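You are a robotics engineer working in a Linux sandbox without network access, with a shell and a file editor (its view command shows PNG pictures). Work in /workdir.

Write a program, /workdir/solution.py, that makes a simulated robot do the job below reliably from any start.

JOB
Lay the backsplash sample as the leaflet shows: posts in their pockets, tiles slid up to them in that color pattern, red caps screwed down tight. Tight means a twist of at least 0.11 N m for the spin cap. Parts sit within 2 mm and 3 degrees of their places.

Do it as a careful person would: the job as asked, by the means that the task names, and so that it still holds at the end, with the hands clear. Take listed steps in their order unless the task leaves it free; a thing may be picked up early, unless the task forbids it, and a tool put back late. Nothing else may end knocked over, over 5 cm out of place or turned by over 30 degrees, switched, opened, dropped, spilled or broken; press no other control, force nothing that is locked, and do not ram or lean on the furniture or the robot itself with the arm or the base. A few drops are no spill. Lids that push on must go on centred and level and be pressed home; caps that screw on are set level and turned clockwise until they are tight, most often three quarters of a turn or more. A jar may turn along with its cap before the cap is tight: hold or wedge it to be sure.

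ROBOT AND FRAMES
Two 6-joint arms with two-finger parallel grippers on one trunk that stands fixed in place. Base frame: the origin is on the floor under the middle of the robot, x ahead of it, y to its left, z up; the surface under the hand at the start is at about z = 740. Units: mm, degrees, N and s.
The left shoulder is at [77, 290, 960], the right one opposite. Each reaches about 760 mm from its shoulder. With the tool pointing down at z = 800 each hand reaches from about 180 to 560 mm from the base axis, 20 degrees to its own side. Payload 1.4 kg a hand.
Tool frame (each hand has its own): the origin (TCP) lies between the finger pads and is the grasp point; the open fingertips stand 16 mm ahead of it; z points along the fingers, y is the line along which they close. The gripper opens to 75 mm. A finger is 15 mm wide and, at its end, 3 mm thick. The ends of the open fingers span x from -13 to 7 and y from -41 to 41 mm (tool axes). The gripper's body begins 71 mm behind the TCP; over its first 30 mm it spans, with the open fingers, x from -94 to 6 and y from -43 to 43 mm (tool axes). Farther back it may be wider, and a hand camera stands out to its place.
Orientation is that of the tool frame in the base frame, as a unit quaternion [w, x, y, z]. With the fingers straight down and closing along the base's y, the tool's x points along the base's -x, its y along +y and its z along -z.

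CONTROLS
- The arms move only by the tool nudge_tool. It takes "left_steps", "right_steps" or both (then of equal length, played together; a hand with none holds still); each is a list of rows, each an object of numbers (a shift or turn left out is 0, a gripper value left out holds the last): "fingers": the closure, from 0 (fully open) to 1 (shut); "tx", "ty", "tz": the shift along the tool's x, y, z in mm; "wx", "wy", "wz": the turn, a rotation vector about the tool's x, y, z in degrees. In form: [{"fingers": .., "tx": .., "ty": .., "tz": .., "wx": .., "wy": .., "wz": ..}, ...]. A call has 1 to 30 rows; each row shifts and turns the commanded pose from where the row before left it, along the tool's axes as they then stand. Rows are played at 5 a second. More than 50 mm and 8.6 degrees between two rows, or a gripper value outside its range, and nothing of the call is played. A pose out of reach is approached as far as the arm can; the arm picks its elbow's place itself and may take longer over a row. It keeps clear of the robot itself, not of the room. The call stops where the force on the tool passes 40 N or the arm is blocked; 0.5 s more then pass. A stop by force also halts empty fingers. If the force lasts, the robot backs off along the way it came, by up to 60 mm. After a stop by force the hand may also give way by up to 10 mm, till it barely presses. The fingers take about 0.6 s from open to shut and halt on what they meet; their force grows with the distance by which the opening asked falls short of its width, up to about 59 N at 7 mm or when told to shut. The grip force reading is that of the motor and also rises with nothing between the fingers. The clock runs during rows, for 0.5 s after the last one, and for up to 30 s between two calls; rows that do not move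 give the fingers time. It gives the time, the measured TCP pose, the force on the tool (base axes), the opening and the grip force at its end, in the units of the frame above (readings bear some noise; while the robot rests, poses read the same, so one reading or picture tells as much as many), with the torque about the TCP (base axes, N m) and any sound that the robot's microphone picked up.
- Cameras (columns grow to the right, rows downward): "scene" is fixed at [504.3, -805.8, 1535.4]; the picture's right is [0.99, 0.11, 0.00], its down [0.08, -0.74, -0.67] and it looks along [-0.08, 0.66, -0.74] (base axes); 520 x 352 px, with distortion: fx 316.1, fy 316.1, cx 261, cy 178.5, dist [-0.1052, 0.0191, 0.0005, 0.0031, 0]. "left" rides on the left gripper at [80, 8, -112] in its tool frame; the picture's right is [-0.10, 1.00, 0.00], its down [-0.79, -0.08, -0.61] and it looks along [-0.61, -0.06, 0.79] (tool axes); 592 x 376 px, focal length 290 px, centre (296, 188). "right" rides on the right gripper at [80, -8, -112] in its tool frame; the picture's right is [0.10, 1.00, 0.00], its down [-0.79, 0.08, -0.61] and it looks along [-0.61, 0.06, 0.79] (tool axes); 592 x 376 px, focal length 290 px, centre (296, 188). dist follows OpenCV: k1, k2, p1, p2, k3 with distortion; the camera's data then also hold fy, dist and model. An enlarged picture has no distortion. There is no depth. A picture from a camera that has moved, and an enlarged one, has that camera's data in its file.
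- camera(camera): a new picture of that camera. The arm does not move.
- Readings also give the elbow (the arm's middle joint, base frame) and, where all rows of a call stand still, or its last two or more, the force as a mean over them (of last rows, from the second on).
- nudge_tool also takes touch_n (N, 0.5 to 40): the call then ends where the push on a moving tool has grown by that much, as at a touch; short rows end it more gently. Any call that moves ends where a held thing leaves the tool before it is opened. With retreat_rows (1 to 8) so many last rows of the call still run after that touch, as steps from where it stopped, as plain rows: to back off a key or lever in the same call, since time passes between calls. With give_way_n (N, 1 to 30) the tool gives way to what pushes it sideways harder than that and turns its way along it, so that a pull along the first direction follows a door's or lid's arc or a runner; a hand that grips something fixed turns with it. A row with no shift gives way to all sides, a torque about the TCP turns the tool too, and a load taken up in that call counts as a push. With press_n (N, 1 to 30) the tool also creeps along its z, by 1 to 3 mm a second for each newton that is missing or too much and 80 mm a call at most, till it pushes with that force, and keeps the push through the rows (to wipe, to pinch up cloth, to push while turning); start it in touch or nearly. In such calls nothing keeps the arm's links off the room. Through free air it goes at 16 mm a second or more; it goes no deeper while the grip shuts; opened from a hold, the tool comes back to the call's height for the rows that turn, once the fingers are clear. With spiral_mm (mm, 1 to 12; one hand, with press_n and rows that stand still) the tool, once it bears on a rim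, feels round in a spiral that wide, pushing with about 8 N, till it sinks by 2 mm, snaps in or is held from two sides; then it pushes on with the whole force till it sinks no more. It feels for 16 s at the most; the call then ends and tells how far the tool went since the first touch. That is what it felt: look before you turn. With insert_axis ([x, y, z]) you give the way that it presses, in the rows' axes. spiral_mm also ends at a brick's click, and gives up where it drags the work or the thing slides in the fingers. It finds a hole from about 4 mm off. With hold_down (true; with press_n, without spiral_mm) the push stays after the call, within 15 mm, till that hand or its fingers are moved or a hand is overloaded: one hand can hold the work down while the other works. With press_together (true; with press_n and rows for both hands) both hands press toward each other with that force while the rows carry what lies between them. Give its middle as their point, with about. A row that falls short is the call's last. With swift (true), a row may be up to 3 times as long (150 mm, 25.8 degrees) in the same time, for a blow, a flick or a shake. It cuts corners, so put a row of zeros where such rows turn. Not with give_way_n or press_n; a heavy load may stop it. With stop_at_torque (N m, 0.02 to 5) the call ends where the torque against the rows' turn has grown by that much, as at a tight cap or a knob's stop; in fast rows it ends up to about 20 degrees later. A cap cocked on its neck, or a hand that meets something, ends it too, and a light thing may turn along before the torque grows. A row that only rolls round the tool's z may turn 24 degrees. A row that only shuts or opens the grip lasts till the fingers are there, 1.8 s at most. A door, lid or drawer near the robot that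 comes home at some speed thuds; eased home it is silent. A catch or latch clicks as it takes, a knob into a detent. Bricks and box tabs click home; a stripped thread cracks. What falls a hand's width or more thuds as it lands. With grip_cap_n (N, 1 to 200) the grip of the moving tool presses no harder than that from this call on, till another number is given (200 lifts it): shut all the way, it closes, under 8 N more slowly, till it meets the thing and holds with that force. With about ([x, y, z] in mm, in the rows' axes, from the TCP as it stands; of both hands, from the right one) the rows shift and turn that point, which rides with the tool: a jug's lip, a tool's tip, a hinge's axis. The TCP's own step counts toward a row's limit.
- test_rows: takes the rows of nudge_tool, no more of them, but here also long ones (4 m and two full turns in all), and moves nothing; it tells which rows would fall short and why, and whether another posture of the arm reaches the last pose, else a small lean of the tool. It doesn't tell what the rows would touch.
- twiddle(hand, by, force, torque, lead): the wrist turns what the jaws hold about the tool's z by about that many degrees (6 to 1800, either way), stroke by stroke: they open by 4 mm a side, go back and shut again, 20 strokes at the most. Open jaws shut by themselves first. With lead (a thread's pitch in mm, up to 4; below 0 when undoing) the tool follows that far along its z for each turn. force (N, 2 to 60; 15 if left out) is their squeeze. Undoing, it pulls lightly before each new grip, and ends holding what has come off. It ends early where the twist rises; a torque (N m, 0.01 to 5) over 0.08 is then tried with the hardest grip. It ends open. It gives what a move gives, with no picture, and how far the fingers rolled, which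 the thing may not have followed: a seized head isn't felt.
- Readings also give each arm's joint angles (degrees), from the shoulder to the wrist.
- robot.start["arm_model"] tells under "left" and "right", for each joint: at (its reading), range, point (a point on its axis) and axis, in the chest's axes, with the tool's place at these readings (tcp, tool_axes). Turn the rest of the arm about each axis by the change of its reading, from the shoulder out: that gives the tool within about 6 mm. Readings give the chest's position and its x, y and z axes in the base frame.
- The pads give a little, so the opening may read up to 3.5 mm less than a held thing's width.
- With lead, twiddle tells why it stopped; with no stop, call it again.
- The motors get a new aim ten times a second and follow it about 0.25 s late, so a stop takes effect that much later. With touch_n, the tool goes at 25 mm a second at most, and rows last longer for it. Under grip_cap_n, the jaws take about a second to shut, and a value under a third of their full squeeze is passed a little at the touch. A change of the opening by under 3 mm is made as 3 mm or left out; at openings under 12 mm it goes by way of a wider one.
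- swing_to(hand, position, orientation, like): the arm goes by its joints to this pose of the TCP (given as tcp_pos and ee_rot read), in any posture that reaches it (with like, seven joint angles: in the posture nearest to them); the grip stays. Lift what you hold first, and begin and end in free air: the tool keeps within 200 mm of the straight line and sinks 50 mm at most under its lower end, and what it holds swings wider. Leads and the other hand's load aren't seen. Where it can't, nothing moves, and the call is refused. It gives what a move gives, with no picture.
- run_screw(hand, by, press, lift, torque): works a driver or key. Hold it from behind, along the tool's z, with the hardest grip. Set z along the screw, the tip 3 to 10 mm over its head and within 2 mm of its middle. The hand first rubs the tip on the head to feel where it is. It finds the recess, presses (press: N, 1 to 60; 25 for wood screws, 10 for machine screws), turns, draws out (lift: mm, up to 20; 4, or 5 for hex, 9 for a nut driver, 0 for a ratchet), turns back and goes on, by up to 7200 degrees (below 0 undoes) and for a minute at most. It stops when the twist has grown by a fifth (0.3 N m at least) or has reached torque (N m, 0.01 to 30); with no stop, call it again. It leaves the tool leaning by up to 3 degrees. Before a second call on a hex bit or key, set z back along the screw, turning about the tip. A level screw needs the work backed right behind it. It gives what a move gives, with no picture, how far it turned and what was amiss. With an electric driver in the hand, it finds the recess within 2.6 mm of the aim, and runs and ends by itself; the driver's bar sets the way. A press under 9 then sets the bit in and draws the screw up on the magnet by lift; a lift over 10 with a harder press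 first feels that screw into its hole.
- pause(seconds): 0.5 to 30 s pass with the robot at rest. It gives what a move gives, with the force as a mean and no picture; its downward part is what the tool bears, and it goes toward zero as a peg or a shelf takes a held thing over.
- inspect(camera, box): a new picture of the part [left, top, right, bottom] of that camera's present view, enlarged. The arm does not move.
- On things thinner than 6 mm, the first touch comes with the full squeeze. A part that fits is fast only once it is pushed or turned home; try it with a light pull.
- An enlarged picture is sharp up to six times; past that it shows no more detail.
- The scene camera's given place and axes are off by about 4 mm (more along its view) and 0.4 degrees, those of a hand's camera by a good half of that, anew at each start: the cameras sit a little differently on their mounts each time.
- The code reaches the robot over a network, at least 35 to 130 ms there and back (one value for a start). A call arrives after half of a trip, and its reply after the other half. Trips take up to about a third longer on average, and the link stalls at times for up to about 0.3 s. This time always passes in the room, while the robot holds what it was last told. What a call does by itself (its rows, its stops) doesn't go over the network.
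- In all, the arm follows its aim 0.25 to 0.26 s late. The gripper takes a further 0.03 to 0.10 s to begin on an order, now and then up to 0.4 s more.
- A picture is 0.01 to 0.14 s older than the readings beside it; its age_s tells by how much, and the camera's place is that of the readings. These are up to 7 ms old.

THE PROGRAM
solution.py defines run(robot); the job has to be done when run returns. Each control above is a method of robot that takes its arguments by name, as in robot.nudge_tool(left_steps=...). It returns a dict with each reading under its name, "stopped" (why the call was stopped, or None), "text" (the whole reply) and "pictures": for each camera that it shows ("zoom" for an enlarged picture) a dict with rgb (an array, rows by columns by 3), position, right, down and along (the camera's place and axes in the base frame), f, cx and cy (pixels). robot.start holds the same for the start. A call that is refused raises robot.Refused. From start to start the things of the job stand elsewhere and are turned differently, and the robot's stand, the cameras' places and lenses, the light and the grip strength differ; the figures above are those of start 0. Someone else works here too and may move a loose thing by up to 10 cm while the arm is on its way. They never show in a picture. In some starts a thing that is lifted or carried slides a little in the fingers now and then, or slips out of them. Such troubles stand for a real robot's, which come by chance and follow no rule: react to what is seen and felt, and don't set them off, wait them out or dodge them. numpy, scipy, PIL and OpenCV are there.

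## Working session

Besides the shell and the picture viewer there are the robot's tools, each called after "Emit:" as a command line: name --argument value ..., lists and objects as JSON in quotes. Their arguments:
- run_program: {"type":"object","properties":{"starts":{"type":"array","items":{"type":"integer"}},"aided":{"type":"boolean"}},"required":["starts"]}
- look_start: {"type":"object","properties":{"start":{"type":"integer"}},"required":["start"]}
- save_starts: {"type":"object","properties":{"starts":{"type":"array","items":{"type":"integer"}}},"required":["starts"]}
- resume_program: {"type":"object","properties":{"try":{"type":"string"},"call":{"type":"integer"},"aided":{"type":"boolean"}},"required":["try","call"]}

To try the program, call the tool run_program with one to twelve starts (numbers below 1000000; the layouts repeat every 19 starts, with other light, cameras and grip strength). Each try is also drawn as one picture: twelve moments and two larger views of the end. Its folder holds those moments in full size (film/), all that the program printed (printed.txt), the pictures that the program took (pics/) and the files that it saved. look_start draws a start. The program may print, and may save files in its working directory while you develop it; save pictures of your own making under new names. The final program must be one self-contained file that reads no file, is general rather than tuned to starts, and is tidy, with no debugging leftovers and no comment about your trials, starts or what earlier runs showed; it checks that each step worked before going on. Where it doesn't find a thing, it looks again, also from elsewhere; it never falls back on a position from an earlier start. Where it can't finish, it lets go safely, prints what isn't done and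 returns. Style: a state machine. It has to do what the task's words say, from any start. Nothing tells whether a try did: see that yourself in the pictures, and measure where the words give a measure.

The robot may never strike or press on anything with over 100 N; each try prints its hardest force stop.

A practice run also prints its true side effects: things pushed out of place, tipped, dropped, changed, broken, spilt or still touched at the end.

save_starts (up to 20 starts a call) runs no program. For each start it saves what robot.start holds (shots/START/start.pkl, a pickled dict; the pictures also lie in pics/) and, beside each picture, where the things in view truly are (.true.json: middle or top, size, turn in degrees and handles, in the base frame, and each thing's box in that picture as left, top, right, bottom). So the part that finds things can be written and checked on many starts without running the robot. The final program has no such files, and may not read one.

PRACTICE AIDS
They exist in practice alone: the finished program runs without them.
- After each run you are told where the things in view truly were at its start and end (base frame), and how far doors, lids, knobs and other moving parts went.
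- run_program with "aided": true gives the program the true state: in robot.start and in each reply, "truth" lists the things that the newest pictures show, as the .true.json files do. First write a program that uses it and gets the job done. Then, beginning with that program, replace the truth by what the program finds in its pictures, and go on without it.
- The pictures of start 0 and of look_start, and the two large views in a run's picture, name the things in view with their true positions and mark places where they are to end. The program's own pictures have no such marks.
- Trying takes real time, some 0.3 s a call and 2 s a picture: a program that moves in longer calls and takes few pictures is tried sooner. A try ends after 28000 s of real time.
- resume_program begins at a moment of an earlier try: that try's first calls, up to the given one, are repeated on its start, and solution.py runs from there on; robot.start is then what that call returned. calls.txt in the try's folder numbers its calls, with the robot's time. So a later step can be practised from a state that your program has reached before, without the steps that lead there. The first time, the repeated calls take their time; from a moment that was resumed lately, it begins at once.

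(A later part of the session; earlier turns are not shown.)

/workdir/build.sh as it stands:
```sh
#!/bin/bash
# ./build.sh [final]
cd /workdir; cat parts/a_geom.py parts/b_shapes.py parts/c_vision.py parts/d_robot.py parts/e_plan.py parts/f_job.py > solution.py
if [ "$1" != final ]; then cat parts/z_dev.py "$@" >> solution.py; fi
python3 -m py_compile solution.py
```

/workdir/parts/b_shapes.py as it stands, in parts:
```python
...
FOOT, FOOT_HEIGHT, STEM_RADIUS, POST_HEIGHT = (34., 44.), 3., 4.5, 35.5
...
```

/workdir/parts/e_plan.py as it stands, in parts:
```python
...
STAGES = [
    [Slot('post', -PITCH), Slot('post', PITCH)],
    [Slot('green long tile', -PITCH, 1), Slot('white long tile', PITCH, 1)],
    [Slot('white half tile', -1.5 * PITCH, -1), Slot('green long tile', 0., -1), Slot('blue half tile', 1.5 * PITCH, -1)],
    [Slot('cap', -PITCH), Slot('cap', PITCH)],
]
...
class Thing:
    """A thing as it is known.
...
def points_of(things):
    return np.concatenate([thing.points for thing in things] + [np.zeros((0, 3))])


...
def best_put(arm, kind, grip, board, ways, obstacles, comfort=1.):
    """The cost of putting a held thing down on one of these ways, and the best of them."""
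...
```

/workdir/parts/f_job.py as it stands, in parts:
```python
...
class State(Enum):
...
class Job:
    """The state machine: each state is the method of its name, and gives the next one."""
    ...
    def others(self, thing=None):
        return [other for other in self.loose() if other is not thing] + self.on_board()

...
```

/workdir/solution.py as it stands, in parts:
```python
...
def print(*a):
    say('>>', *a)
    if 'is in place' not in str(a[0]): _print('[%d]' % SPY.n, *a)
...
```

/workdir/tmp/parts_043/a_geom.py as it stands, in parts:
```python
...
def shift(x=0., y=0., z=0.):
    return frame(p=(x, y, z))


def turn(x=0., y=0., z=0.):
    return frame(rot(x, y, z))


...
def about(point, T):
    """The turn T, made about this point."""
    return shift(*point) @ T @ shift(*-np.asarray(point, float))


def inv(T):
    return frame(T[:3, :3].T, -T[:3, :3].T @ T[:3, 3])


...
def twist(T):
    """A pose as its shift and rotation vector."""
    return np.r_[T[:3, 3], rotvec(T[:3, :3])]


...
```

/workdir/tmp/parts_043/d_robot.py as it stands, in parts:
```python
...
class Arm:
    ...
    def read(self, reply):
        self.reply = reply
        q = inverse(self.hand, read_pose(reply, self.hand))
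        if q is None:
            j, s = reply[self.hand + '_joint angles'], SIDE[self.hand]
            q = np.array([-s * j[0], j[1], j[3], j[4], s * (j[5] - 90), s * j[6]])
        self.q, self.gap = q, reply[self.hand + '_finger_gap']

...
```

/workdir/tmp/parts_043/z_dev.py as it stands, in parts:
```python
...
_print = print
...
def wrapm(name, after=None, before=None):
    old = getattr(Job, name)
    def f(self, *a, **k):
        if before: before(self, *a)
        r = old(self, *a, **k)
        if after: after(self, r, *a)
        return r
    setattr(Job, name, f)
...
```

```bash
cd /workdir; cat parts/z_dev.py | head -80; cat > exp/posts3.py <<'EOF'


# experiment: posts only, several ways in
del STAGES[1:]
report = lambda truth: None
VARIANTS = {
    'A': (((-2.5, 4, 1), (-2.5, -5.5, 1), (11, -5.5, 1), (10, -7.5, 0)), 5, 5),
    'B': (((-3.5, 4, 1), (-3.5, -8, 1), (11, -6.5, 1), (10, -7.5, 0)), 7, 10),
    'C': (((-3.5, 4, 1), (-3.5, -8, 1), (7, -9, 1), (7, -9, 0)), 7, 10),
}
TRIALS = {slot: [(v, d) for d in itertools.product((-1, 1), repeat=2) for v in VARIANTS] for slot in STAGES[0]}
NOW = [None, None]
def way_for(slot, name, d):
    steps, ax, ay = VARIANTS[name]; i, j = d
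    corner = (i * FOOT[0] / 2, j * FOOT[1] / 2, 0)
    return ([shift(slot.x + i * d, j * d, z) @ about(corner, turn(-ax * j * t, ay * i * t, 0)) for d, z, t in steps], 0.)
_put3 = Job.put
def put3(self):
    slot = self.route.slot
    NOW[:] = None, None
    if not self.route.aside:
        while TRIALS[slot]:
            name, d = TRIALS[slot].pop(0)
            ways = [way_for(slot, name, d)]
            if best_put(self.arm, 'post', self.grip, self.board, ways, points_of(self.others()), 0.4)[1] is not None:
                self.route.ways = ways; NOW[:] = name, d
                break
    self.tries = 0
    self.misfits.clear()
    return _put3(self)
Job.put = put3
_check3 = Job.check
def check3(self):
    slot = self.route.slot; hand = self.arm.hand
    state = _check3(self)
    ok = slot in self.done
    _print('TRIAL', NOW[0], NOW[1], slot, hand, 'ok' if ok else 'MISS', twist(inv(slot.home) @ LAST[0]) if LAST[0] is not None and not ok else '')
    if ok and TRIALS[slot]:
        self.done.discard(slot)
        self.sightings.append(Thing('post', self.board @ self.placed.pop(slot), 1e4))
    return state
Job.check = check3
LAST = [None]
wrapm('measure', lambda j, r, slot, *e: LAST.__setitem__(0, r))
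_tick3 = Job.tick
def tick3(self, slot):
    self.done.add(slot); self.tries = 0
    return State.PLAN
Job.tick = tick3
EOF
./build.sh exp/posts3.py
```

```text
# ---- development harness
import pickle, os, sys, time, traceback, copy
np.set_printoptions(precision=1, suppress=True, linewidth=200)
LOGF = []
class Spy:
    def __init__(s, robot):
        s.robot = robot; s.start = robot.start; s.Refused = robot.Refused; s.log = []; s.t = robot.start.get('t', 0); s.n = 0
    def __getattr__(s, name):
        if name.startswith('__'): raise AttributeError(name)
        def f(**k):
            s.n += 1
            r = getattr(s.robot, name)(**k); s.t = r.get('t', s.t)
            s.log.append(dict(n=s.n, name=name, args=k, r={a: b for a, b in r.items() if a != 'pictures'}))
            extra = {a: b for a, b in r.items() if not a.startswith(('left', 'right', 'chest')) and a not in ('t', 'text', 'pictures', 'truth', 'stopped')}
            extra = {a: b for a, b in extra.items() if name == 'nudge_tool' or name == 'swing_to'}
            extra.update({a: b for a, b in r.items() if 'out of reach' in a})
            if extra or r.get('stopped'): say('!!', name, extra, r.get('stopped'))
            return r
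        return f
    def __reduce__(s): return (get_spy, ())
def get_spy(): return SPY
FITS = []
_fit = fit
def fit(shape, v, guess, spread, reaches, mask):
    r = _fit(shape, v, guess, spread, reaches, mask)
    kind = [k for k, s in SHAPES.items() if s is shape]
    FITS.append(dict(kind=kind[0] if kind else None, guess=guess, spread=spread, reaches=reaches, res=r.__dict__,
                     views=[dict(n=v.n, hand=v.arm.hand, q=v.q, gap=v.gap, tool=v.tool, mount=v.arm.mount.copy(), f=v.f)]))
    return r
_view_init = View.__init__
def _vi(self, picture, arm):
    _view_init(self, picture, arm); self.n = SPY.n
    cv2.imwrite('v%03d.png' % self.n if self.n else 'v000%s.png' % arm.hand, np.asarray(picture['rgb'])[:, :, ::-1])
    VIEWS[self.n] = dict(f=self.f, centre=self.centre, hand=arm.hand, q=self.q, gap=self.gap, tool=self.tool, mount=arm.mount.copy())
View.__init__ = _vi
VIEWS = {}; MOVES = []; SNAPS = {}
_glide = Arm.glide
def _gl(self, poses, *a, **k):
    q0 = self.q; _glide(self, poses, *a, **k)
    MOVES.append(dict(n=SPY.n, hand=self.hand, q0=q0, q=self.q, goal=self.joints_for(poses[-1]), cmd=inverse(self.hand, self.aim), miss=self.miss(poses[-1]), learn=True, bias=self.bias.copy()))
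Arm.glide = _gl
def say(*a): LOGF.append(' '.join(['[%d %.0fs]' % (SPY.n, SPY.t)] + ['%.2f' % x if isinstance(x, float) else str(x) for x in a]))
_print = print
def print(*a):
    say('>>', *a)
    if 'is in place' not in str(a[0]): _print('[%d]' % SPY.n, *a)
def lastfit(): r = FITS[-1]['res']; return 's%.2f l%.0f' % (r['support'], r['length'])
def wrapm(name, after=None, before=None):
    old = getattr(Job, name)
    def f(self, *a, **k):
        if before: before(self, *a)
        r = old(self, *a, **k)
        if after: after(self, r, *a)
        return r
    setattr(Job, name, f)
def dumps(job):
    def enc(o):
        if isinstance(o, Arm): return ('Arm', o.hand)
        if isinstance(o, (Thing, Route, Slot)): return (type(o).__name__, id(o), {k: enc(v) for k, v in o.__dict__.items()})
        if isinstance(o, (list, set)): return (type(o).__name__, [enc(x) for x in o])
        if isinstance(o, Counter): return ('Counter', [(enc(k), v) for k, v in o.items()])
        if isinstance(o, dict): return ('dict', [(enc(k), enc(v)) for k, v in o.items()])
        return ('raw', copy.deepcopy(o))
    return dict(job={k: enc(v) for k, v in job.__dict__.items() if k not in ('robot', 'calibration', 'arms', 'survey')}, cal=copy.deepcopy(job.calibration.__dict__),
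                arms=[copy.deepcopy({k: v for k, v in a.__dict__.items() if k not in ('robot', 'calibration', 'first_view', 'blind')}) for a in job.arms],
                pic=[(a.first_view.f, a.first_view.centre) for a in job.arms])
def loads(S, robot):
    job = Job.__new__(Job); job.robot = robot; job.calibration = Calibration(); job.calibration.__dict__.update(S['cal']); job.arms = []; seen = {}
    for d, (f, c) in zip(S['arms'], S['pic']):
        a = Arm.__new__(Arm); a.__dict__.update(d); a.robot, a.calibration, a.blind = robot, job.calibration, {}
        a.first_view = View(dict(rgb=np.zeros((376, 592, 3), np.uint8), f=f, cx=c[0], cy=c[1]), a); job.arms.append(a)
    def dec(e):
        if e[0] == 'Arm': return [a for a in job.arms if a.hand == e[1]][0]
        if e[0] in ('Thing', 'Route', 'Slot'):
            if e[1] not in seen: seen[e[1]] = globals()[e[0]](**{k: dec(v) for k, v in e[2].items()})
            return seen[e[1]]
        if e[0] in ('list', 'set'): return {'list': list, 'set': set}[e[0]](dec(x) for x in e[1])
        if e[0] == 'Counter': return Counter({dec(k): v for k, v in e[1]})
```

Emit:
run_program --starts '[10,172,194]' --aided true

```text
start 10: the program ran to its end; ended at 763 s after 593 calls; force stops 0; side effects: none; picture: runs/050_start10/film.png
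truly, at the start (base frame, mm): tile backer board middle [545.0, -120.0, 749.0], turned 91.0 degrees; green long tile middle [600.0, -473.0, 758.0], turned -98.0 degrees; white long tile middle [653.0, 188.0, 758.0], turned -92.0 degrees; green long tile middle [573.0, 191.0, 758.0], turned -92.0 degrees; white half tile middle [521.0, -462.0, 758.0], turned -98.0 degrees; blue half tile middle [441.0, -452.0, 758.0], turned -98.0 degrees; leveling post middle [442.0, 277.0, 764.0], turned 15.0 degrees; leveling post middle [354.0, -421.0, 764.0], turned 127.0 degrees; spin cap middle [506.0, 271.0, 760.0], turned 156.0 degrees; spin cap middle [457.0, -537.0, 760.0], turned -176.0 degrees; right tile board middle [486.0, -458.0, 747.0], turned -98.0 degrees; left tile board middle [538.0, 193.0, 747.0], turned -92.0 degrees
truly, at the end (base frame, mm): tile backer board middle [546.0, -120.0, 749.0], turned 91.0 degrees; green long tile middle [600.0, -473.0, 758.0], turned -98.0 degrees; white long tile middle [653.0, 188.0, 758.0], turned -92.0 degrees; green long tile middle [573.0, 191.0, 758.0], turned -92.0 degrees; white half tile middle [521.0, -462.0, 758.0], turned -98.0 degrees; blue half tile middle [441.0, -452.0, 758.0], turned -98.0 degrees; leveling post middle [544.0, -44.0, 768.0], turned -89.0 degrees; leveling post middle [547.0, -196.0, 768.0], turned 91.0 degrees; spin cap middle [506.0, 271.0, 760.0], turned 156.0 degrees; spin cap middle [457.0, -537.0, 760.0], turned -176.0 degrees; right tile board middle [486.0, -458.0, 747.0], turned -98.0 degrees; left tile board middle [538.0, 193.0, 747.0], turned -92.0 degrees
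TRIAL A (-1, -1) left post right ok 
TRIAL B (-1, -1) left post right ok 
TRIAL C (-1, -1) left post right ok 
TRIAL A (-1, 1) left post right ok 
TRIAL B (-1, 1) left post right ok 
[210] The left post does not sit as it should.
TRIAL C (-1, 1) left post right MISS [-0.1 -1.4  2.9 -4.4  0.   0.2]
TRIAL A (1, -1) left post right ok 
TRIAL A (1, 1) left post right ok 
TRIAL B (1, 1) left post right ok 
TRIAL C (1, 1) left post right ok 
[376] The right post does not sit as it should.
TRIAL A (-1, 1) right post left MISS [-6.3 -4.3  7.4 -8.1 10.5  1.7]
TRIAL B (-1, 1) right post right ok 
TRIAL C (-1, 1) right post right ok 
TRIAL A (1, 1) right post right ok 
TRIAL B (1, 1) right post right ok 
[563] The right post does not sit as it should.
TRIAL C (1, 1) right post right MISS [-0.3 -1.6  3.1 -5.   0.  -0.7]
TRIAL None None right post right ok 
[592] Not done: rear left green long tile, rear right white long tile, front left white half tile, front middle green long tile, front right blue half tile, left cap, right cap.

start 172: the program ran to its end; ended at 825 s after 698 calls; force stops 0; side effects: none; picture: runs/050_start172/film.png
truly, at the start (base frame, mm): tile backer board middle [384.0, -96.0, 749.0], turned -98.0 degrees; green long tile middle [533.0, -512.0, 758.0], turned -79.0 degrees; white long tile middle [510.0, 205.0, 758.0], turned -90.0 degrees; green long tile middle [430.0, 205.0, 758.0], turned -90.0 degrees; white half tile middle [455.0, -528.0, 758.0], turned -79.0 degrees; blue half tile middle [376.0, -544.0, 758.0], turned -79.0 degrees; leveling post middle [307.0, 226.0, 764.0], turned -152.0 degrees; leveling post middle [354.0, -456.0, 763.0], turned -149.0 degrees; spin cap middle [238.0, 227.0, 759.0],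 turned -111.0 degrees; spin cap middle [416.0, -453.0, 760.0], turned -112.0 degrees; right tile board middle [421.0, -535.0, 747.0], turned -79.0 degrees; left tile board middle [395.0, 205.0, 747.0], turned -90.0 degrees; cold handle middle [494.0, 700.0, 787.0], turned -90.0 degrees; knurled bonnet nut middle [500.0, 783.0, 766.0], turned -90.0 degrees; bearing ring middle [590.0, 700.0, 760.0], turned -90.0 degrees
truly, at the end (base frame, mm): tile backer board middle [384.0, -98.0, 749.0], turned -97.0 degrees; green long tile middle [533.0, -512.0, 758.0], turned -79.0 degrees; white long tile middle [510.0, 205.0, 758.0], turned -90.0 degrees; green long tile middle [430.0, 205.0, 758.0], turned -90.0 degrees; white half tile middle [455.0, -528.0, 758.0], turned -79.0 degrees; blue half tile middle [376.0, -544.0, 758.0], turned -79.0 degrees; leveling post middle [393.0, -21.0, 768.0], turned 83.0 degrees; leveling post middle [375.0, -175.0, 768.0], turned -97.0 degrees; spin cap middle [238.0, 227.0, 759.0], turned -111.0 degrees; spin cap middle [416.0, -453.0, 760.0], turned -112.0 degrees; right tile board middle [421.0, -535.0, 747.0], turned -79.0 degrees; left tile board middle [395.0, 205.0, 747.0], turned -90.0 degrees; cold handle middle [494.0, 700.0, 787.0], turned -90.0 degrees
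TRIAL A (-1, -1) left post left ok 
TRIAL B (-1, -1) left post left ok 
[112] The left post does not sit as it should.
TRIAL C (-1, -1) left post left MISS [-0.5  0.8  3.4  3.8  0.4  0.2]
TRIAL A (-1, 1) left post left ok 
TRIAL B (-1, 1) left post left ok 
TRIAL C (-1, 1) left post left ok 
TRIAL A (1, -1) left post left ok 
TRIAL B (1, -1) left post left ok 
TRIAL C (1, -1) left post left ok 
[308] Setback in PUT: a pose is out of the left arm's reach.
[310] Setback in PUT: the post cannot be put down in this grip.
[311] Setback in PUT: the post cannot be put down in this grip.
TRIAL None None left post left ok 
TRIAL A (-1, -1) right post right ok 
TRIAL B (-1, -1) right post right ok 
TRIAL C (-1, -1) right post right ok 
TRIAL A (-1, 1) right post right ok 
TRIAL B (-1, 1) right post right ok 
[521] The right post does not sit as it should.
TRIAL C (-1, 1) right post right MISS [ 1.2 -2.   4.9 -0.3 -0.7  0.1]
TRIAL A (1, -1) right post right ok 
TRIAL B (1, -1) right post right ok 
[602] The right post does not sit as it should.
TRIAL C (1, -1) right post right MISS [-2.8  2.9  5.9  4.3  9.3 -0. ]
TRIAL A (1, 1) right post right ok 
[646] Setback in PUT: the right arm was stopped: stopped in row 9 (right hand): the held thing left the tool; the commanded pose is now the measured one.
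[647] The post has left the hand.
TRIAL C (1, 1) right post right ok 
[697] Not done: rear left green long tile, rear right white long tile, front left white half tile, front middle green long tile, front right blue half tile, left cap, right cap.

start 194: the program ran to its end; ended at 884 s after 708 calls; force stops 0; side effects: none; picture: runs/050_start194/film.png
truly, at the start (base frame, mm): tile backer board middle [534.0, -80.0, 749.0], turned -80.0 degrees; green long tile middle [610.0, -395.0, 758.0], turned -90.0 degrees; white long tile middle [610.0, 242.0, 758.0], turned -99.0 degrees; green long tile middle [531.0, 255.0, 758.0], turned -99.0 degrees; white half tile middle [530.0, -395.0, 758.0], turned -90.0 degrees; blue half tile middle [450.0, -395.0, 758.0], turned -90.0 degrees; leveling post middle [402.0, 180.0, 762.0], turned 149.0 degrees; leveling post middle [501.0, -491.0, 762.0], turned 49.0 degrees; spin cap middle [334.0, 198.0, 759.0], turned -14.0 degrees; spin cap middle [333.0, -479.0, 758.0], turned 137.0 degrees; right tile board middle [495.0, -395.0, 747.0], turned -90.0 degrees; left tile board middle [496.0, 261.0, 747.0], turned -99.0 degrees
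truly, at the end (base frame, mm): tile backer board middle [535.0, -80.0, 749.0], turned -80.0 degrees; green long tile middle [610.0, -395.0, 758.0], turned -90.0 degrees; white long tile middle [610.0, 242.0, 758.0], turned -99.0 degrees; green long tile middle [531.0, 255.0, 758.0], turned -99.0 degrees; white half tile middle [530.0, -395.0, 758.0], turned -90.0 degrees; blue half tile middle [450.0, -395.0, 758.0], turned -90.0 degrees; leveling post middle [521.0, -5.0, 768.0], turned 101.0 degrees; leveling post middle [549.0, -156.0, 768.0], turned 100.0 degrees; spin cap middle [334.0, 198.0, 759.0], turned -14.0 degrees; spin cap middle [333.0, -479.0, 758.0], turned 137.0 degrees; right tile board middle [495.0, -395.0, 747.0], turned -90.0 degrees; left tile board middle [496.0, 261.0, 747.0], turned -99.0 degrees
TRIAL A (-1, -1) left post left ok 
TRIAL B (-1, -1) left post left ok 
TRIAL C (-1, -1) left post left ok 
[144] The left post does not sit as it should.
TRIAL A (-1, 1) left post left MISS [-5.2  9.8  6.6 -1.9 -3.3 -1.2]
TRIAL B (-1, 1) left post left ok 
[212] The left post does not sit as it should.
TRIAL C (-1, 1) left post left MISS [  7.9   6.2   7.    5.6 -13.4   1.8]
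[241] The left post does not sit as it should.
TRIAL A (1, -1) left post left MISS [ 0.8  2.6  4.9 -0.1 -0.3  2.4]
[276] The left post does not sit as it should.
TRIAL B (1, -1) left post left MISS [-1.2  3.8  2.3  5.1 -0.6  1.4]
[309] The left post does not sit as it should.
TRIAL C (1, -1) left post right MISS [ 0.8  2.8  3.2  5.2 -0.8 -0.2]
[325] Setback in PUT: a pose is out of the right arm's reach.
[327] Setback in PUT: the post cannot be put down in this grip.
[329] Setback in PUT: the post cannot be put down in this grip.
TRIAL None None left post left ok 
TRIAL A (-1, -1) right post right ok 
TRIAL B (-1, -1) right post right ok 
TRIAL C (-1, -1) right post right ok 
TRIAL A (-1, 1) right post right ok 
[517] Setback in PUT: the right arm was stopped: stopped in row 3 (right hand): the held thing left the tool; the commanded pose is now the measured one.
[518] The post has left the hand.
TRIAL B (1, -1) right post right ok 
[599] The right post does not sit as it should.
TRIAL C (1, -1) right post right MISS [0.  2.3 2.8 4.9 0.3 0.2]
TRIAL A (1, 1) right post right ok 
TRIAL B (1, 1) right post right ok 
TRIAL C (1, 1) right post right ok 
[707] Not done: rear left green long tile, rear right white long tile, front left white half tile, front middle green long tile, front right blue half tile, left cap, right cap.
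```

```bash
cd /workdir; grep -n -B8 -A6 "left the tool" runs/050_start172/log.txt | cut -c1-220 | head -50; echo; grep -n -B8 -A6 "left the tool" runs/050_start194/log.txt | cut -c1-220 | head -50; grep -n -B6 "out of the" runs/050_start172/log.txt | cut -c1-200; ls runs/050_start172 | grep -v "^v[0-9]"
```

```text
301-[633 736s]  board [-0.1  0.5  0.2  0.1  0.1  0.1] s0.96 l320
302-[634 736s]  track post [ 0.4  0.7 -0.1 -0.2 -0.5  0.1] s0.46 l58 s1.00 l128 s1.00 l128 s1.00 l128 s1.00 l128 s1.00 l128 s1.00 l128 s1.00 l128 s1.00 l128 s1.00 l128 s1.00 l128 s1.00 l128
303-[634 736s]  MEASURE right post [ 0.4  0.7 -0.1 -0.2 -0.5  0.1]
304-[634 736s] route right post from [ 374.2 -178.9  750.4] cost 0.00 right grip [-3.  0. 31.] pitch 0 
305-[634 736s] APPROACH right
306-[637 740s] GRASP right
307-[640 743s]  track post [ 0.6  0.  -0.3 -0.1  0.   0. ] s1.00 l117 s1.00 l117 s1.00 l117
308-[645 750s] PUT right
309:[646 752s] !! nudge_tool {'stopped in row 9 (right hand)': 'the held thing left the tool; the commanded pose is now the measured one'} stopped in row 9 (right hand): the held thing left the tool; the commanded pose i
310:[646 752s] >> Setback in PUT: the right arm was stopped: stopped in row 9 (right hand): the held thing left the tool; the commanded pose is now the measured one.
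311-[646 752s] RECOVER right
312-[647 753s] >> The post has left the hand.
313-[648 755s] SURVEY right
314-[665 781s] board [ 384.9 -102.9] -98.56 [('green l', 440, 200, 751, 1764), ('white l', 514, 189, 759, 1356), ('white h', 455, -532, 753, 776), ('blue ha', 377, -548, 752, 666), ('cap', 417, -457, 740, 489), ('cap', 2
315-[665 781s] route right post from [ 372.6 -180.9  748.4] cost 0.00 right grip [-3.  0. 31.] pitch 0 
316-[665 781s] APPROACH left

226-[500 601s]  board [ 2.4 -0.2  0.1 -0.2 -0.  -0.3] s0.94 l516
227-[501 601s]  track post [-0.8  0.8  0.2 -0.7  0.6  0.2] s0.96 l122 s1.00 l124 s1.00 l124 s1.00 l124 s1.00 l124 s1.00 l124 s1.00 l124 s1.00 l124 s1.00 l126 s1.00 l124 s1.00 l124 s1.00 l124
228-[501 601s]  MEASURE right post [-0.8  0.8  0.2 -0.7  0.6  0.2]
229-[501 601s] route right post from [ 543.5 -158.   750.7] cost 0.49 right grip [-2.9 -0.8 31. ] pitch 0 
230-[501 601s] APPROACH right
231-[504 606s] GRASP right
232-[508 610s]  track post [ 1.   0.8 -1.8  0.9  0.8 -0.1] s0.99 l126 s0.93 l118 s0.96 l123
233-[515 619s] PUT right
234:[517 627s] !! nudge_tool {'stopped in row 3 (right hand)': 'the held thing left the tool; the commanded pose is now the measured one'} stopped in row 3 (right hand): the held thing left the tool; the commanded pose i
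235:[517 627s] >> Setback in PUT: the right arm was stopped: stopped in row 3 (right hand): the held thing left the tool; the commanded pose is now the measured one.
236-[517 627s] RECOVER right
237-[518 628s] >> The post has left the hand.
238-[519 629s] SURVEY right
239-[536 657s] board [531.2 -83.5] -81.19 [('green l', 532, 250, 753, 1161), ('blue ha', 444, -393, 750, 906), ('white h', 519, -391, 760, 649), ('green l', 602, -397, 755, 372), ('white l', 603, 234, 761, 369), ('cap', 
240-[536 657s] route right post from [ 544.5 -155.7  751.5] cost 0.44 right grip [-2.9 -0.8 31. ] pitch 0 
241-[536 657s] APPROACH left
136-[292 356s]  track post [-0.2 -0.1  2.3  0.5 -3.1  0. ] s1.00 l106 s1.00 l106 s1.00 l106
137-[293 356s]  board [-0.5 -0.5 -0.   0.2  0.1  0.1] s0.98 l340
138-[299 362s]  track post [ 0.1 -0.  -0.1 -0.  -0.3  0. ] s1.00 l106 s1.00 l106 s1.00 l106
139-[300 362s]  board [ 0.3 -0.8  0.4  0.  -0.1 -0. ] s1.00 l296
140-[307 368s]  track post [ 0.  -0.  -0.  -0.2 -0.1 -0. ] s1.00 l106 s1.00 l106 s1.00 l106
141-[308 368s]  board [-0.2 -0.1  0.5  0.1 -0.1 -0. ] s1.00 l308
142:[308 368s] >> Setback in PUT: a pose is out of the left arm's reach.
calls.txt
film
film.png
log.pkl
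log.txt
pics
printed.txt
snaps.pkl
solution.py
```

```bash
cd /workdir; python3 - <<'EOF'
s=open('exp/posts3.py').read()
a=s.index("    'A':"); b=s.index("}\nTRIALS")
s=s[:a]+"""    'B': (((-3.5, 4, 1), (-3.5, -8, 1), (11, -6.5, 1), (10, -7.5, 0)), 7, 10),
    'D': (((-3.5, 4, 1), (-3.5, -7, 1), (14, -6, 1), (13, -7, 0)), 7, 10),
"""+s[b:]
open('exp/posts3.py','w').write(s)
EOF
./build.sh exp/posts3.py
```

```text
(no output)
```

Emit:
run_program --starts '[181,194,223,175]' --aided true

```text
start 181: the program ran to its end; ended at 513 s after 373 calls; force stops 0; side effects: none; picture: runs/051_start181/film.png
truly, at the start (base frame, mm): tile backer board middle [545.0, -120.0, 749.0], turned 91.0 degrees; green long tile middle [600.0, -473.0, 758.0], turned -98.0 degrees; white long tile middle [653.0, 188.0, 758.0], turned -92.0 degrees; green long tile middle [573.0, 191.0, 758.0], turned -92.0 degrees; white half tile middle [521.0, -462.0, 758.0], turned -98.0 degrees; blue half tile middle [441.0, -452.0, 758.0], turned -98.0 degrees; leveling post middle [442.0, 277.0, 764.0], turned 15.0 degrees; leveling post middle [354.0, -421.0, 764.0], turned 127.0 degrees; spin cap middle [506.0, 271.0, 760.0], turned 156.0 degrees; spin cap middle [457.0, -537.0, 760.0], turned -176.0 degrees; right tile board middle [486.0, -458.0, 747.0], turned -98.0 degrees; left tile board middle [538.0, 193.0, 747.0], turned -92.0 degrees
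truly, at the end (base frame, mm): tile backer board middle [545.0, -120.0, 749.0], turned 91.0 degrees; green long tile middle [600.0, -473.0, 758.0], turned -98.0 degrees; white long tile middle [653.0, 188.0, 758.0], turned -92.0 degrees; green long tile middle [573.0, 191.0, 758.0], turned -92.0 degrees; white half tile middle [521.0, -462.0, 758.0], turned -98.0 degrees; blue half tile middle [441.0, -452.0, 758.0], turned -98.0 degrees; leveling post middle [543.0, -43.0, 768.0], turned -89.0 degrees; leveling post middle [546.0, -196.0, 768.0], turned -89.0 degrees; spin cap middle [506.0, 271.0, 760.0], turned 156.0 degrees; spin cap middle [457.0, -537.0, 760.0], turned -176.0 degrees; right tile board middle [486.0, -458.0, 747.0], turned -98.0 degrees; left tile board middle [538.0, 193.0, 747.0], turned -92.0 degrees
TRIAL B (-1, -1) left post right ok 
TRIAL D (-1, -1) left post right ok 
TRIAL B (-1, 1) left post right ok 
TRIAL D (-1, 1) left post right ok 
TRIAL B (1, 1) left post right ok 
TRIAL D (1, 1) left post right ok 
TRIAL B (-1, 1) right post left ok 
[296] The right post does not sit as it should.
TRIAL D (-1, 1) right post right MISS [-6.2  4.7  5.4  5.1 11.  -1.7]
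[323] Setback in PUT: a pose is out of the right arm's reach.
TRIAL B (1, 1) right post right ok 
TRIAL D (1, 1) right post right ok 
[372] Not done: rear left green long tile, rear right white long tile, front left white half tile, front middle green long tile, front right blue half tile, left cap, right cap.

start 194: the program ran to its end; ended at 539 s after 421 calls; force stops 0; side effects: none; picture: runs/051_start194/film.png
truly, at the start (base frame, mm): tile backer board middle [534.0, -80.0, 749.0], turned -80.0 degrees; green long tile middle [610.0, -395.0, 758.0], turned -90.0 degrees; white long tile middle [610.0, 242.0, 758.0], turned -99.0 degrees; green long tile middle [531.0, 255.0, 758.0], turned -99.0 degrees; white half tile middle [530.0, -395.0, 758.0], turned -90.0 degrees; blue half tile middle [450.0, -395.0, 758.0], turned -90.0 degrees; leveling post middle [402.0, 180.0, 762.0], turned 149.0 degrees; leveling post middle [501.0, -491.0, 762.0], turned 49.0 degrees; spin cap middle [334.0, 198.0, 759.0], turned -14.0 degrees; spin cap middle [333.0, -479.0, 758.0], turned 137.0 degrees; right tile board middle [495.0, -395.0, 747.0], turned -90.0 degrees; left tile board middle [496.0, 261.0, 747.0], turned -99.0 degrees
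truly, at the end (base frame, mm): tile backer board middle [533.0, -79.0, 749.0], turned -80.0 degrees; green long tile middle [610.0, -395.0, 758.0], turned -90.0 degrees; white long tile middle [610.0, 242.0, 758.0], turned -99.0 degrees; green long tile middle [531.0, 255.0, 758.0], turned -99.0 degrees; white half tile middle [530.0, -395.0, 758.0], turned -90.0 degrees; blue half tile middle [450.0, -395.0, 758.0], turned -90.0 degrees; leveling post middle [521.0, -4.0, 768.0], turned 101.0 degrees; leveling post middle [547.0, -155.0, 768.0], turned -81.0 degrees; spin cap middle [334.0, 198.0, 759.0], turned -14.0 degrees; spin cap middle [333.0, -479.0, 758.0], turned 137.0 degrees; right tile board middle [495.0, -395.0, 747.0], turned -90.0 degrees; left tile board middle [496.0, 261.0, 747.0], turned -99.0 degrees
TRIAL B (-1, -1) left post left ok 
[80] The left post does not sit as it should.
TRIAL D (-1, -1) left post left MISS [-7.6 -2.9  5.8 -6.1  5.6  1.3]
TRIAL B (1, -1) left post right ok 
[141] The left post does not sit as it should.
TRIAL D (1, -1) left post left MISS [ 0.5  2.1  2.   4.8 -0.3  1.5]
[159] Setback in PUT: a pose is out of the right arm's reach.
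[161] Setback in PUT: the post cannot be put down in this grip.
[162] Setback in PUT: the post cannot be put down in this grip.
TRIAL None None left post left ok 
TRIAL B (-1, -1) right post right ok 
TRIAL D (-1, -1) right post right ok 
TRIAL B (1, -1) right post right ok 
TRIAL D (1, -1) right post right ok 
TRIAL B (1, 1) right post right ok 
[386] Setback in PUT: the right hand stays 6 mm from its aim.
TRIAL None None right post right ok 
[420] Not done: rear left green long tile, rear right white long tile, front left white half tile, front middle green long tile, front right blue half tile, left cap, right cap.

start 223: the program ran to its end; ended at 586 s after 482 calls; force stops 0; side effects: none; picture: runs/051_start223/film.png
truly, at the start (base frame, mm): tile backer board middle [374.0, -35.0, 749.0], turned 93.0 degrees; green long tile middle [507.0, -343.0, 758.0], turned -85.0 degrees; white long tile middle [517.0, 295.0, 758.0], turned -120.0 degrees; green long tile middle [447.0, 335.0, 758.0], turned -120.0 degrees; white half tile middle [427.0, -349.0, 758.0], turned -85.0 degrees; blue half tile middle [347.0, -355.0, 758.0], turned -85.0 degrees; leveling post middle [367.0, 338.0, 764.0], turned -16.0 degrees; leveling post middle [232.0, -427.0, 761.0], turned -168.0 degrees; spin cap middle [314.0, 380.0, 760.0], turned -173.0 degrees; spin cap middle [360.0, -436.0, 760.0], turned -36.0 degrees; right tile board middle [392.0, -352.0, 747.0], turned -85.0 degrees; left tile board middle [417.0, 352.0, 747.0], turned -120.0 degrees; teal crew t-shirt middle [722.0, 413.0, 784.0], its own corners (two of the hem, then the upper outer ends) [[628.0, 405.0, 743.0], [732.0, 432.0, 742.0], [641.0, 284.0, 752.0], [653.0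, 472.0, 741.0]], the middle of its top edge [832.0, 381.0, 744.0], 12% lying open
truly, at the end (base frame, mm): tile backer board middle [380.0, -34.0, 749.0], turned 93.0 degrees; green long tile middle [507.0, -343.0, 758.0], turned -85.0 degrees; white long tile middle [517.0, 295.0, 758.0], turned -120.0 degrees; green long tile middle [447.0, 335.0, 758.0], turned -120.0 degrees; white half tile middle [427.0, -349.0, 758.0], turned -85.0 degrees; blue half tile middle [347.0, -355.0, 758.0], turned -85.0 degrees; leveling post middle [375.0, 43.0, 768.0], turned -87.0 degrees; leveling post middle [383.0, -110.0, 768.0], turned 93.0 degrees; spin cap middle [314.0, 380.0, 760.0], turned -173.0 degrees; spin cap middle [360.0, -436.0, 760.0], turned -36.0 degrees; right tile board middle [392.0, -352.0, 747.0], turned -85.0 degrees; left tile board middle [417.0, 352.0, 747.0], turned -120.0 degrees; cold handle middle [494.0, 800.0, 787.0], turned -90.0 degrees
TRIAL B (-1, -1) left post right ok 
TRIAL D (-1, -1) left post right ok 
TRIAL B (-1, 1) left post right ok 
TRIAL D (-1, 1) left post right ok 
TRIAL B (1, -1) left post right ok 
TRIAL D (1, -1) left post right ok 
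TRIAL B (1, 1) left post right ok 
TRIAL D (1, 1) left post right ok 
TRIAL B (-1, -1) right post left ok 
TRIAL D (-1, -1) right post left ok 
TRIAL B (-1, 1) right post left ok 
TRIAL D (-1, 1) right post left ok 
TRIAL B (1, -1) right post left ok 
TRIAL D (1, -1) right post left ok 
TRIAL B (1, 1) right post left ok 
TRIAL D (1, 1) right post left ok 
[481] Not done: rear left green long tile, rear right white long tile, front left white half tile, front middle green long tile, front right blue half tile, left cap, right cap.

start 175: the program ran to its end; ended at 581 s after 471 calls; force stops 0; side effects: none; picture: runs/051_start175/film.png
truly, at the start (base frame, mm): tile backer board middle [534.0, -80.0, 749.0], turned -80.0 degrees; green long tile middle [610.0, -395.0, 758.0], turned -90.0 degrees; white long tile middle [610.0, 242.0, 758.0], turned -99.0 degrees; green long tile middle [531.0, 255.0, 758.0], turned -99.0 degrees; white half tile middle [530.0, -395.0, 758.0], turned -90.0 degrees; blue half tile middle [450.0, -395.0, 758.0], turned -90.0 degrees; leveling post middle [402.0, 180.0, 762.0], turned 149.0 degrees; leveling post middle [501.0, -491.0, 762.0], turned 49.0 degrees; spin cap middle [334.0, 198.0, 759.0], turned -14.0 degrees; spin cap middle [333.0, -479.0, 758.0], turned 137.0 degrees; left tile board middle [496.0, 261.0, 747.0], turned -99.0 degrees; right tile board middle [495.0, -395.0, 747.0], turned -90.0 degrees
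truly, at the end (base frame, mm): tile backer board middle [536.0, -80.0, 749.0], turned -80.0 degrees; green long tile middle [610.0, -395.0, 758.0], turned -90.0 degrees; white long tile middle [610.0, 242.0, 758.0], turned -100.0 degrees; green long tile middle [531.0, 255.0, 758.0], turned -99.0 degrees; white half tile middle [530.0, -395.0, 758.0], turned -90.0 degrees; blue half tile middle [450.0, -395.0, 758.0], turned -90.0 degrees; leveling post middle [522.0, -6.0, 768.0], turned 101.0 degrees; leveling post middle [551.0, -156.0, 768.0], turned -80.0 degrees; spin cap middle [334.0, 198.0, 759.0], turned -14.0 degrees; spin cap middle [333.0, -479.0, 758.0], turned 137.0 degrees; right tile board middle [495.0, -395.0, 747.0], turned -90.0 degrees; left tile board middle [496.0, 261.0, 747.0], turned -99.0 degrees
TRIAL B (-1, -1) left post left ok 
TRIAL D (-1, -1) left post right ok 
TRIAL B (1, -1) left post right ok 
[156] The left post does not sit as it should.
TRIAL D (1, -1) left post right MISS [ 1.9 -2.7  4.   0.3 -0.1 -0.4]
TRIAL B (1, 1) left post right ok 
[233] The left post does not sit as it should.
TRIAL D (1, 1) left post right MISS [ 0.7  1.3  2.9  4.9 -1.   0.9]
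TRIAL None None left post right ok 
TRIAL B (-1, -1) right post right ok 
TRIAL D (-1, -1) right post right ok 
TRIAL B (1, -1) right post right ok 
TRIAL D (1, -1) right post right ok 
TRIAL B (1, 1) right post right ok 
TRIAL D (1, 1) right post right ok 
[470] Not done: rear left green long tile, rear right white long tile, front left white half tile, front middle green long tile, front right blue half tile, left cap, right cap.
```

```bash
cd /workdir; ./build.sh final; awk 'length>124' solution.py; wc solution.py; python3 - <<'EOF'
import ast,re,collections
src=open('/workdir/solution.py').read()
t=ast.parse(src)
names=collections.Counter(re.findall(r'[A-Za-z_][A-Za-z_0-9]*',src))
defs=set()
for n in ast.walk(t):
    if isinstance(n,(ast.FunctionDef,ast.ClassDef)): defs.add(n.name)
    if isinstance(n,ast.Name) and isinstance(n.ctx,ast.Store): defs.add(n.id)
    if isinstance(n,ast.Attribute) and isinstance(n.ctx,ast.Store): defs.add(n.attr)
    if isinstance(n,ast.arg): defs.add(n.arg)
    if isinstance(n,ast.alias): defs.add((n.asname or n.name).split('.')[0])
print([d for d in defs if names[d]<2])
EOF
diff tmp/final_043.py solution.py; sed -n 1,30p solution.py
```

```text
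 1999 11994 93051 solution.py
['draw_nearer', 'check', 'mend', 'grasp', 'slide', 'stand_up', 'approach', 'review', '__str__', 'recover', 'survey', 'screw']
184a185
> RIB_START, SHORT_RIB_START, RIB_END = 5., 28., 60.
262,266c263,267
<     contours = [rib((-54, 0), (54, 0)), rib((0, 5), (0, 60)), Contour('face', rectangle(*BOARD_SIZE, 0), pale)]
<     for s in (-1, 1):
<         contours += [rib((s * 2 * PITCH, -60), (s * 2 * PITCH, -5)), rib((s * 2 * PITCH, 5), (s * 2 * PITCH, 60)),
<                      rib((s * PITCH, -28), (s * PITCH, -60)), rib((s * 99, 0), (s * 147, 0)),
<                      Contour('face', rectangle(*POCKET, 0, x=s * PITCH), dark)]
---
>     contours = [rib((-54, 0), (54, 0)), rib((0, RIB_START), (0, RIB_END)), Contour('face', rectangle(*BOARD_SIZE, 0), pale)]
>     for x in (-PITCH, PITCH):
>         contours += [rib((2 * x, -RIB_END), (2 * x, -RIB_START)), rib((2 * x, RIB_START), (2 * x, RIB_END)),
>                      rib((x, -SHORT_RIB_START), (x, -RIB_END)), rib((np.sign(x) * 99, 0), (np.sign(x) * 147, 0)),
>                      Contour('face', rectangle(*POCKET, 0, x=x), dark)]
1109c1110,1111
<     Posts and tiles go in tilted and short of their places, and are then pushed up to the pocket's corner or the rib.
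---
>     Posts and tiles go in tilted and short of their places, and are then pushed up to the pocket's corner or a rib.
>     A tile may lean sideways for the sake of reach, at the risk that its edge passes over the rib.
1117,1118c1119,1121
<             ways.append(([shift(slot.x + i * d, j * d, z) @ about(corner, turn(-j * tilt, i * tilt, 0))
<                           for d, z, tilt in ((-2.5, 4, 5), (-2.5, -5.5, 5), (11, -5.5, 5), (10, -7.5, 0))], 0.))
---
>             steps = ((-3.5, 4, 1), (-3.5, -8, 1), (11, -6.5, 1), (10, -7.5, 0))
>             ways.append(([shift(slot.x + i * d, j * d, z) @ about(corner, turn(-7 * j * tilted, 10 * i * tilted, 0))
>                           for d, z, tilted in steps], 0.))
1122c1125
<     leads = [-np.sign(slot.x)] if slot.x else (-1, 1)
---
>     leads = [-np.sign(slot.x)] if slot.row > 0 else (-1, 1)
1124c1127,1130
<         corner = (lead * half, -np.sign(lean) * TILE_WIDTH / 2, 0)
---
>         corner, outward = (lead * half, -np.sign(lean) * TILE_WIDTH / 2, 0), lead * slot.x > 0
>         lowest = ROW_ENTRY - nearer + slot.row * corner[1]
>         rib_start = RIB_START if outward or slot.row > 0 else SHORT_RIB_START
>         over_rib = max(rib_start - lowest, lowest - RIB_END) * np.tan(np.radians(abs(lean)))
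1127c1133,1134
<                       @ about(corner, turn(y=lead * tilt) @ turn(x=lean)) for d, z, tilt in steps], abs(lean) / 2 + nearer))
---
>                       @ about(corner, turn(y=lead * tilt) @ turn(x=lean)) for d, z, tilt in steps],
>                      abs(lean) / 2 + nearer + 2 * outward + 8 * max(over_rib - 1.3, 0)))
1347,1348c1354,1355
< PATIENCE, DOUBTFUL = 16, 3
< TIGHT, IDLE_TWIST, BEARING = 0.22, 0.09, 5.
---
> PATIENCE, DOUBTFUL, DRAGS = 16, 3, 4
> TIGHT, IDLE_TWIST, BEARING, DRAG_LAG = 0.22, 0.09, 5., 30.
1361a1369
>     DRAG = auto()
1412c1420
<         self.worked, self.misfits, self.mends = Counter(), Counter(), Counter()
---
>         self.worked, self.misfits, self.drags, self.mends = Counter(), Counter(), Counter(), Counter()
1455a1464,1467
>     def can_retake(self, thing, slot):
>         others = self.loose() + self.on_board(but=slot)
>         return find_route(self.arms, thing, slot, self.board, others, self.vacated).cost < np.inf
> 
1516c1528,1529
<             pose = self.track(thing, (3, 4, 2, 3, 3, 3), tall, [board @ other for other in also], 0.75)
---
>             support = 0.88 if slot.kind == 'post' else 0.75
>             pose = self.track(thing, (3, 4, 2, 3, 3, 3), tall, [board @ other for other in also], support)
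1840c1853,1854
<         pose = self.measure(slot, lane, across=at_entry)
---
>         on_rim = [shift(*point) @ slot.home for point in circle(3.5, POCKET_DEPTH, 8) if slot.kind == 'post']
>         pose = self.measure(slot, lane + on_rim, across=at_entry)
1849,1850c1863,1865
<             leeway = min(3 + self.misfits[slot], 6) if at_entry else 7
<             if slot.row and yaw < 3 and tilt < 6 and abs(dx) + max(dz, 0) < leeway:
---
>             leeway = min(3 + self.misfits[slot] + self.drags[slot], 6) if at_entry else 7
>             end_raised = abs(pose[2, 0]) * SHAPES[slot.kind].size[0] - 1
>             if slot.row and yaw < 3 and tilt < 6 and abs(dx) + max(dz, end_raised, 0) < leeway:
1852c1867,1870
<             self.sightings.append(Thing(slot.kind, self.board @ pose, 1e4))
---
>             thing = Thing(slot.kind, self.board @ pose, 1e4)
>             if at_entry and yaw < 10 and self.drags[slot] < DRAGS and not self.can_retake(thing, slot):
>                 return State.DRAG
>             self.sightings.append(thing)
1864a1883,1897
> 
>     def drag(self):
>         """Presses the fingertips on a tile that rides on a rib, where no hand can grip it, and drags it into its lane."""
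>         slot = self.route.slot
>         self.drags[slot] += 1
>         x, y = self.placed[slot][:2, 3]
>         top, length = flat(x, y, TILE_HEIGHT, 180 * (x > slot.x)), abs(x - slot.x) + DRAG_LAG
>         arm, gap, touch = find_shove(self.arms, self.arm, self.board @ top, length, points_of(self.on_board(but=slot)))
>         self.use(arm).travel(arm.raised(touch, touch[2, 3] + 20), CRUISE - 15, gap)
>         touch = inv(self.board @ top) @ touch
>         top = self.locate_board() @ top
>         arm.reach(top @ shift(z=8) @ touch, 2.)
>         arm.glide([top @ shift(along, 0, -1.5 * BEARING) @ touch for along in (0, length)], 4)
>         arm.rise(arm.pose[2, 3] + 35)
>         return State.CHECK
"""Lays the backsplash sample: posts into their pockets, tiles slid up to them, caps screwed down.

Units are mm, degrees, N and s. A pose is a 4 x 4 matrix; unless said otherwise it is in the base frame.
"""
import itertools
from collections import Counter
from dataclasses import dataclass, field
from enum import Enum, auto
from functools import lru_cache

import cv2
import numpy as np
from scipy.ndimage import gaussian_filter1d
from scipy.spatial import ConvexHull
from scipy.spatial.transform import Rotation

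# ---------------------------------------------------------------- geometry

UP = np.array([0., 0., 1.])
DOWN = np.diag([-1., 1., -1.])


def rot(x=0., y=0., z=0.):
    """The matrix of a rotation vector."""
    return cv2.Rodrigues(np.radians([float(x), float(y), float(z)]))[0]


def rotvec(R):
    return Rotation.from_matrix(R).as_rotvec(degrees=True)
```

```bash
cd /workdir; cp solution.py tmp/final_052.py; cp -r parts tmp/parts_052; cat tmp/err2.py
```

```text
# stdin rows: start | board x y yaw | G x y yaw | W .. | G | w | b | P .. | C x y
import sys,numpy as np
H={'G':[(-76.4,26.4),(0,-26.4)],'W':[(76.4,26.4)],'w':[(-114.6,-26.4)],'b':[(114.6,-26.4)],'P':[(-76.4,0),(76.4,0)],'C':[(-76.4,0),(76.4,0)]}
for line in sys.stdin:
    s,b,*it=[x.split() for x in line.split('|')];b=np.float64(b);a=np.radians(b[2]);R=np.array([[np.cos(a),np.sin(a)],[-np.sin(a),np.cos(a)]]);out=[];worst=0
    for k,*v in it:
        v=np.float64(v);p=R@(v[:2]-b[:2]);e=min((p-h for h in H[k]),key=np.linalg.norm);worst=max(worst,np.linalg.norm(e))
        out.append('%s %.1f%s'%(k,np.linalg.norm(e),'' if k=='C' else '/%d'%((v[2]-b[2]+90)%180-90)))
    print(s[0],'worst %.1f'%worst,' '.join(out))
```

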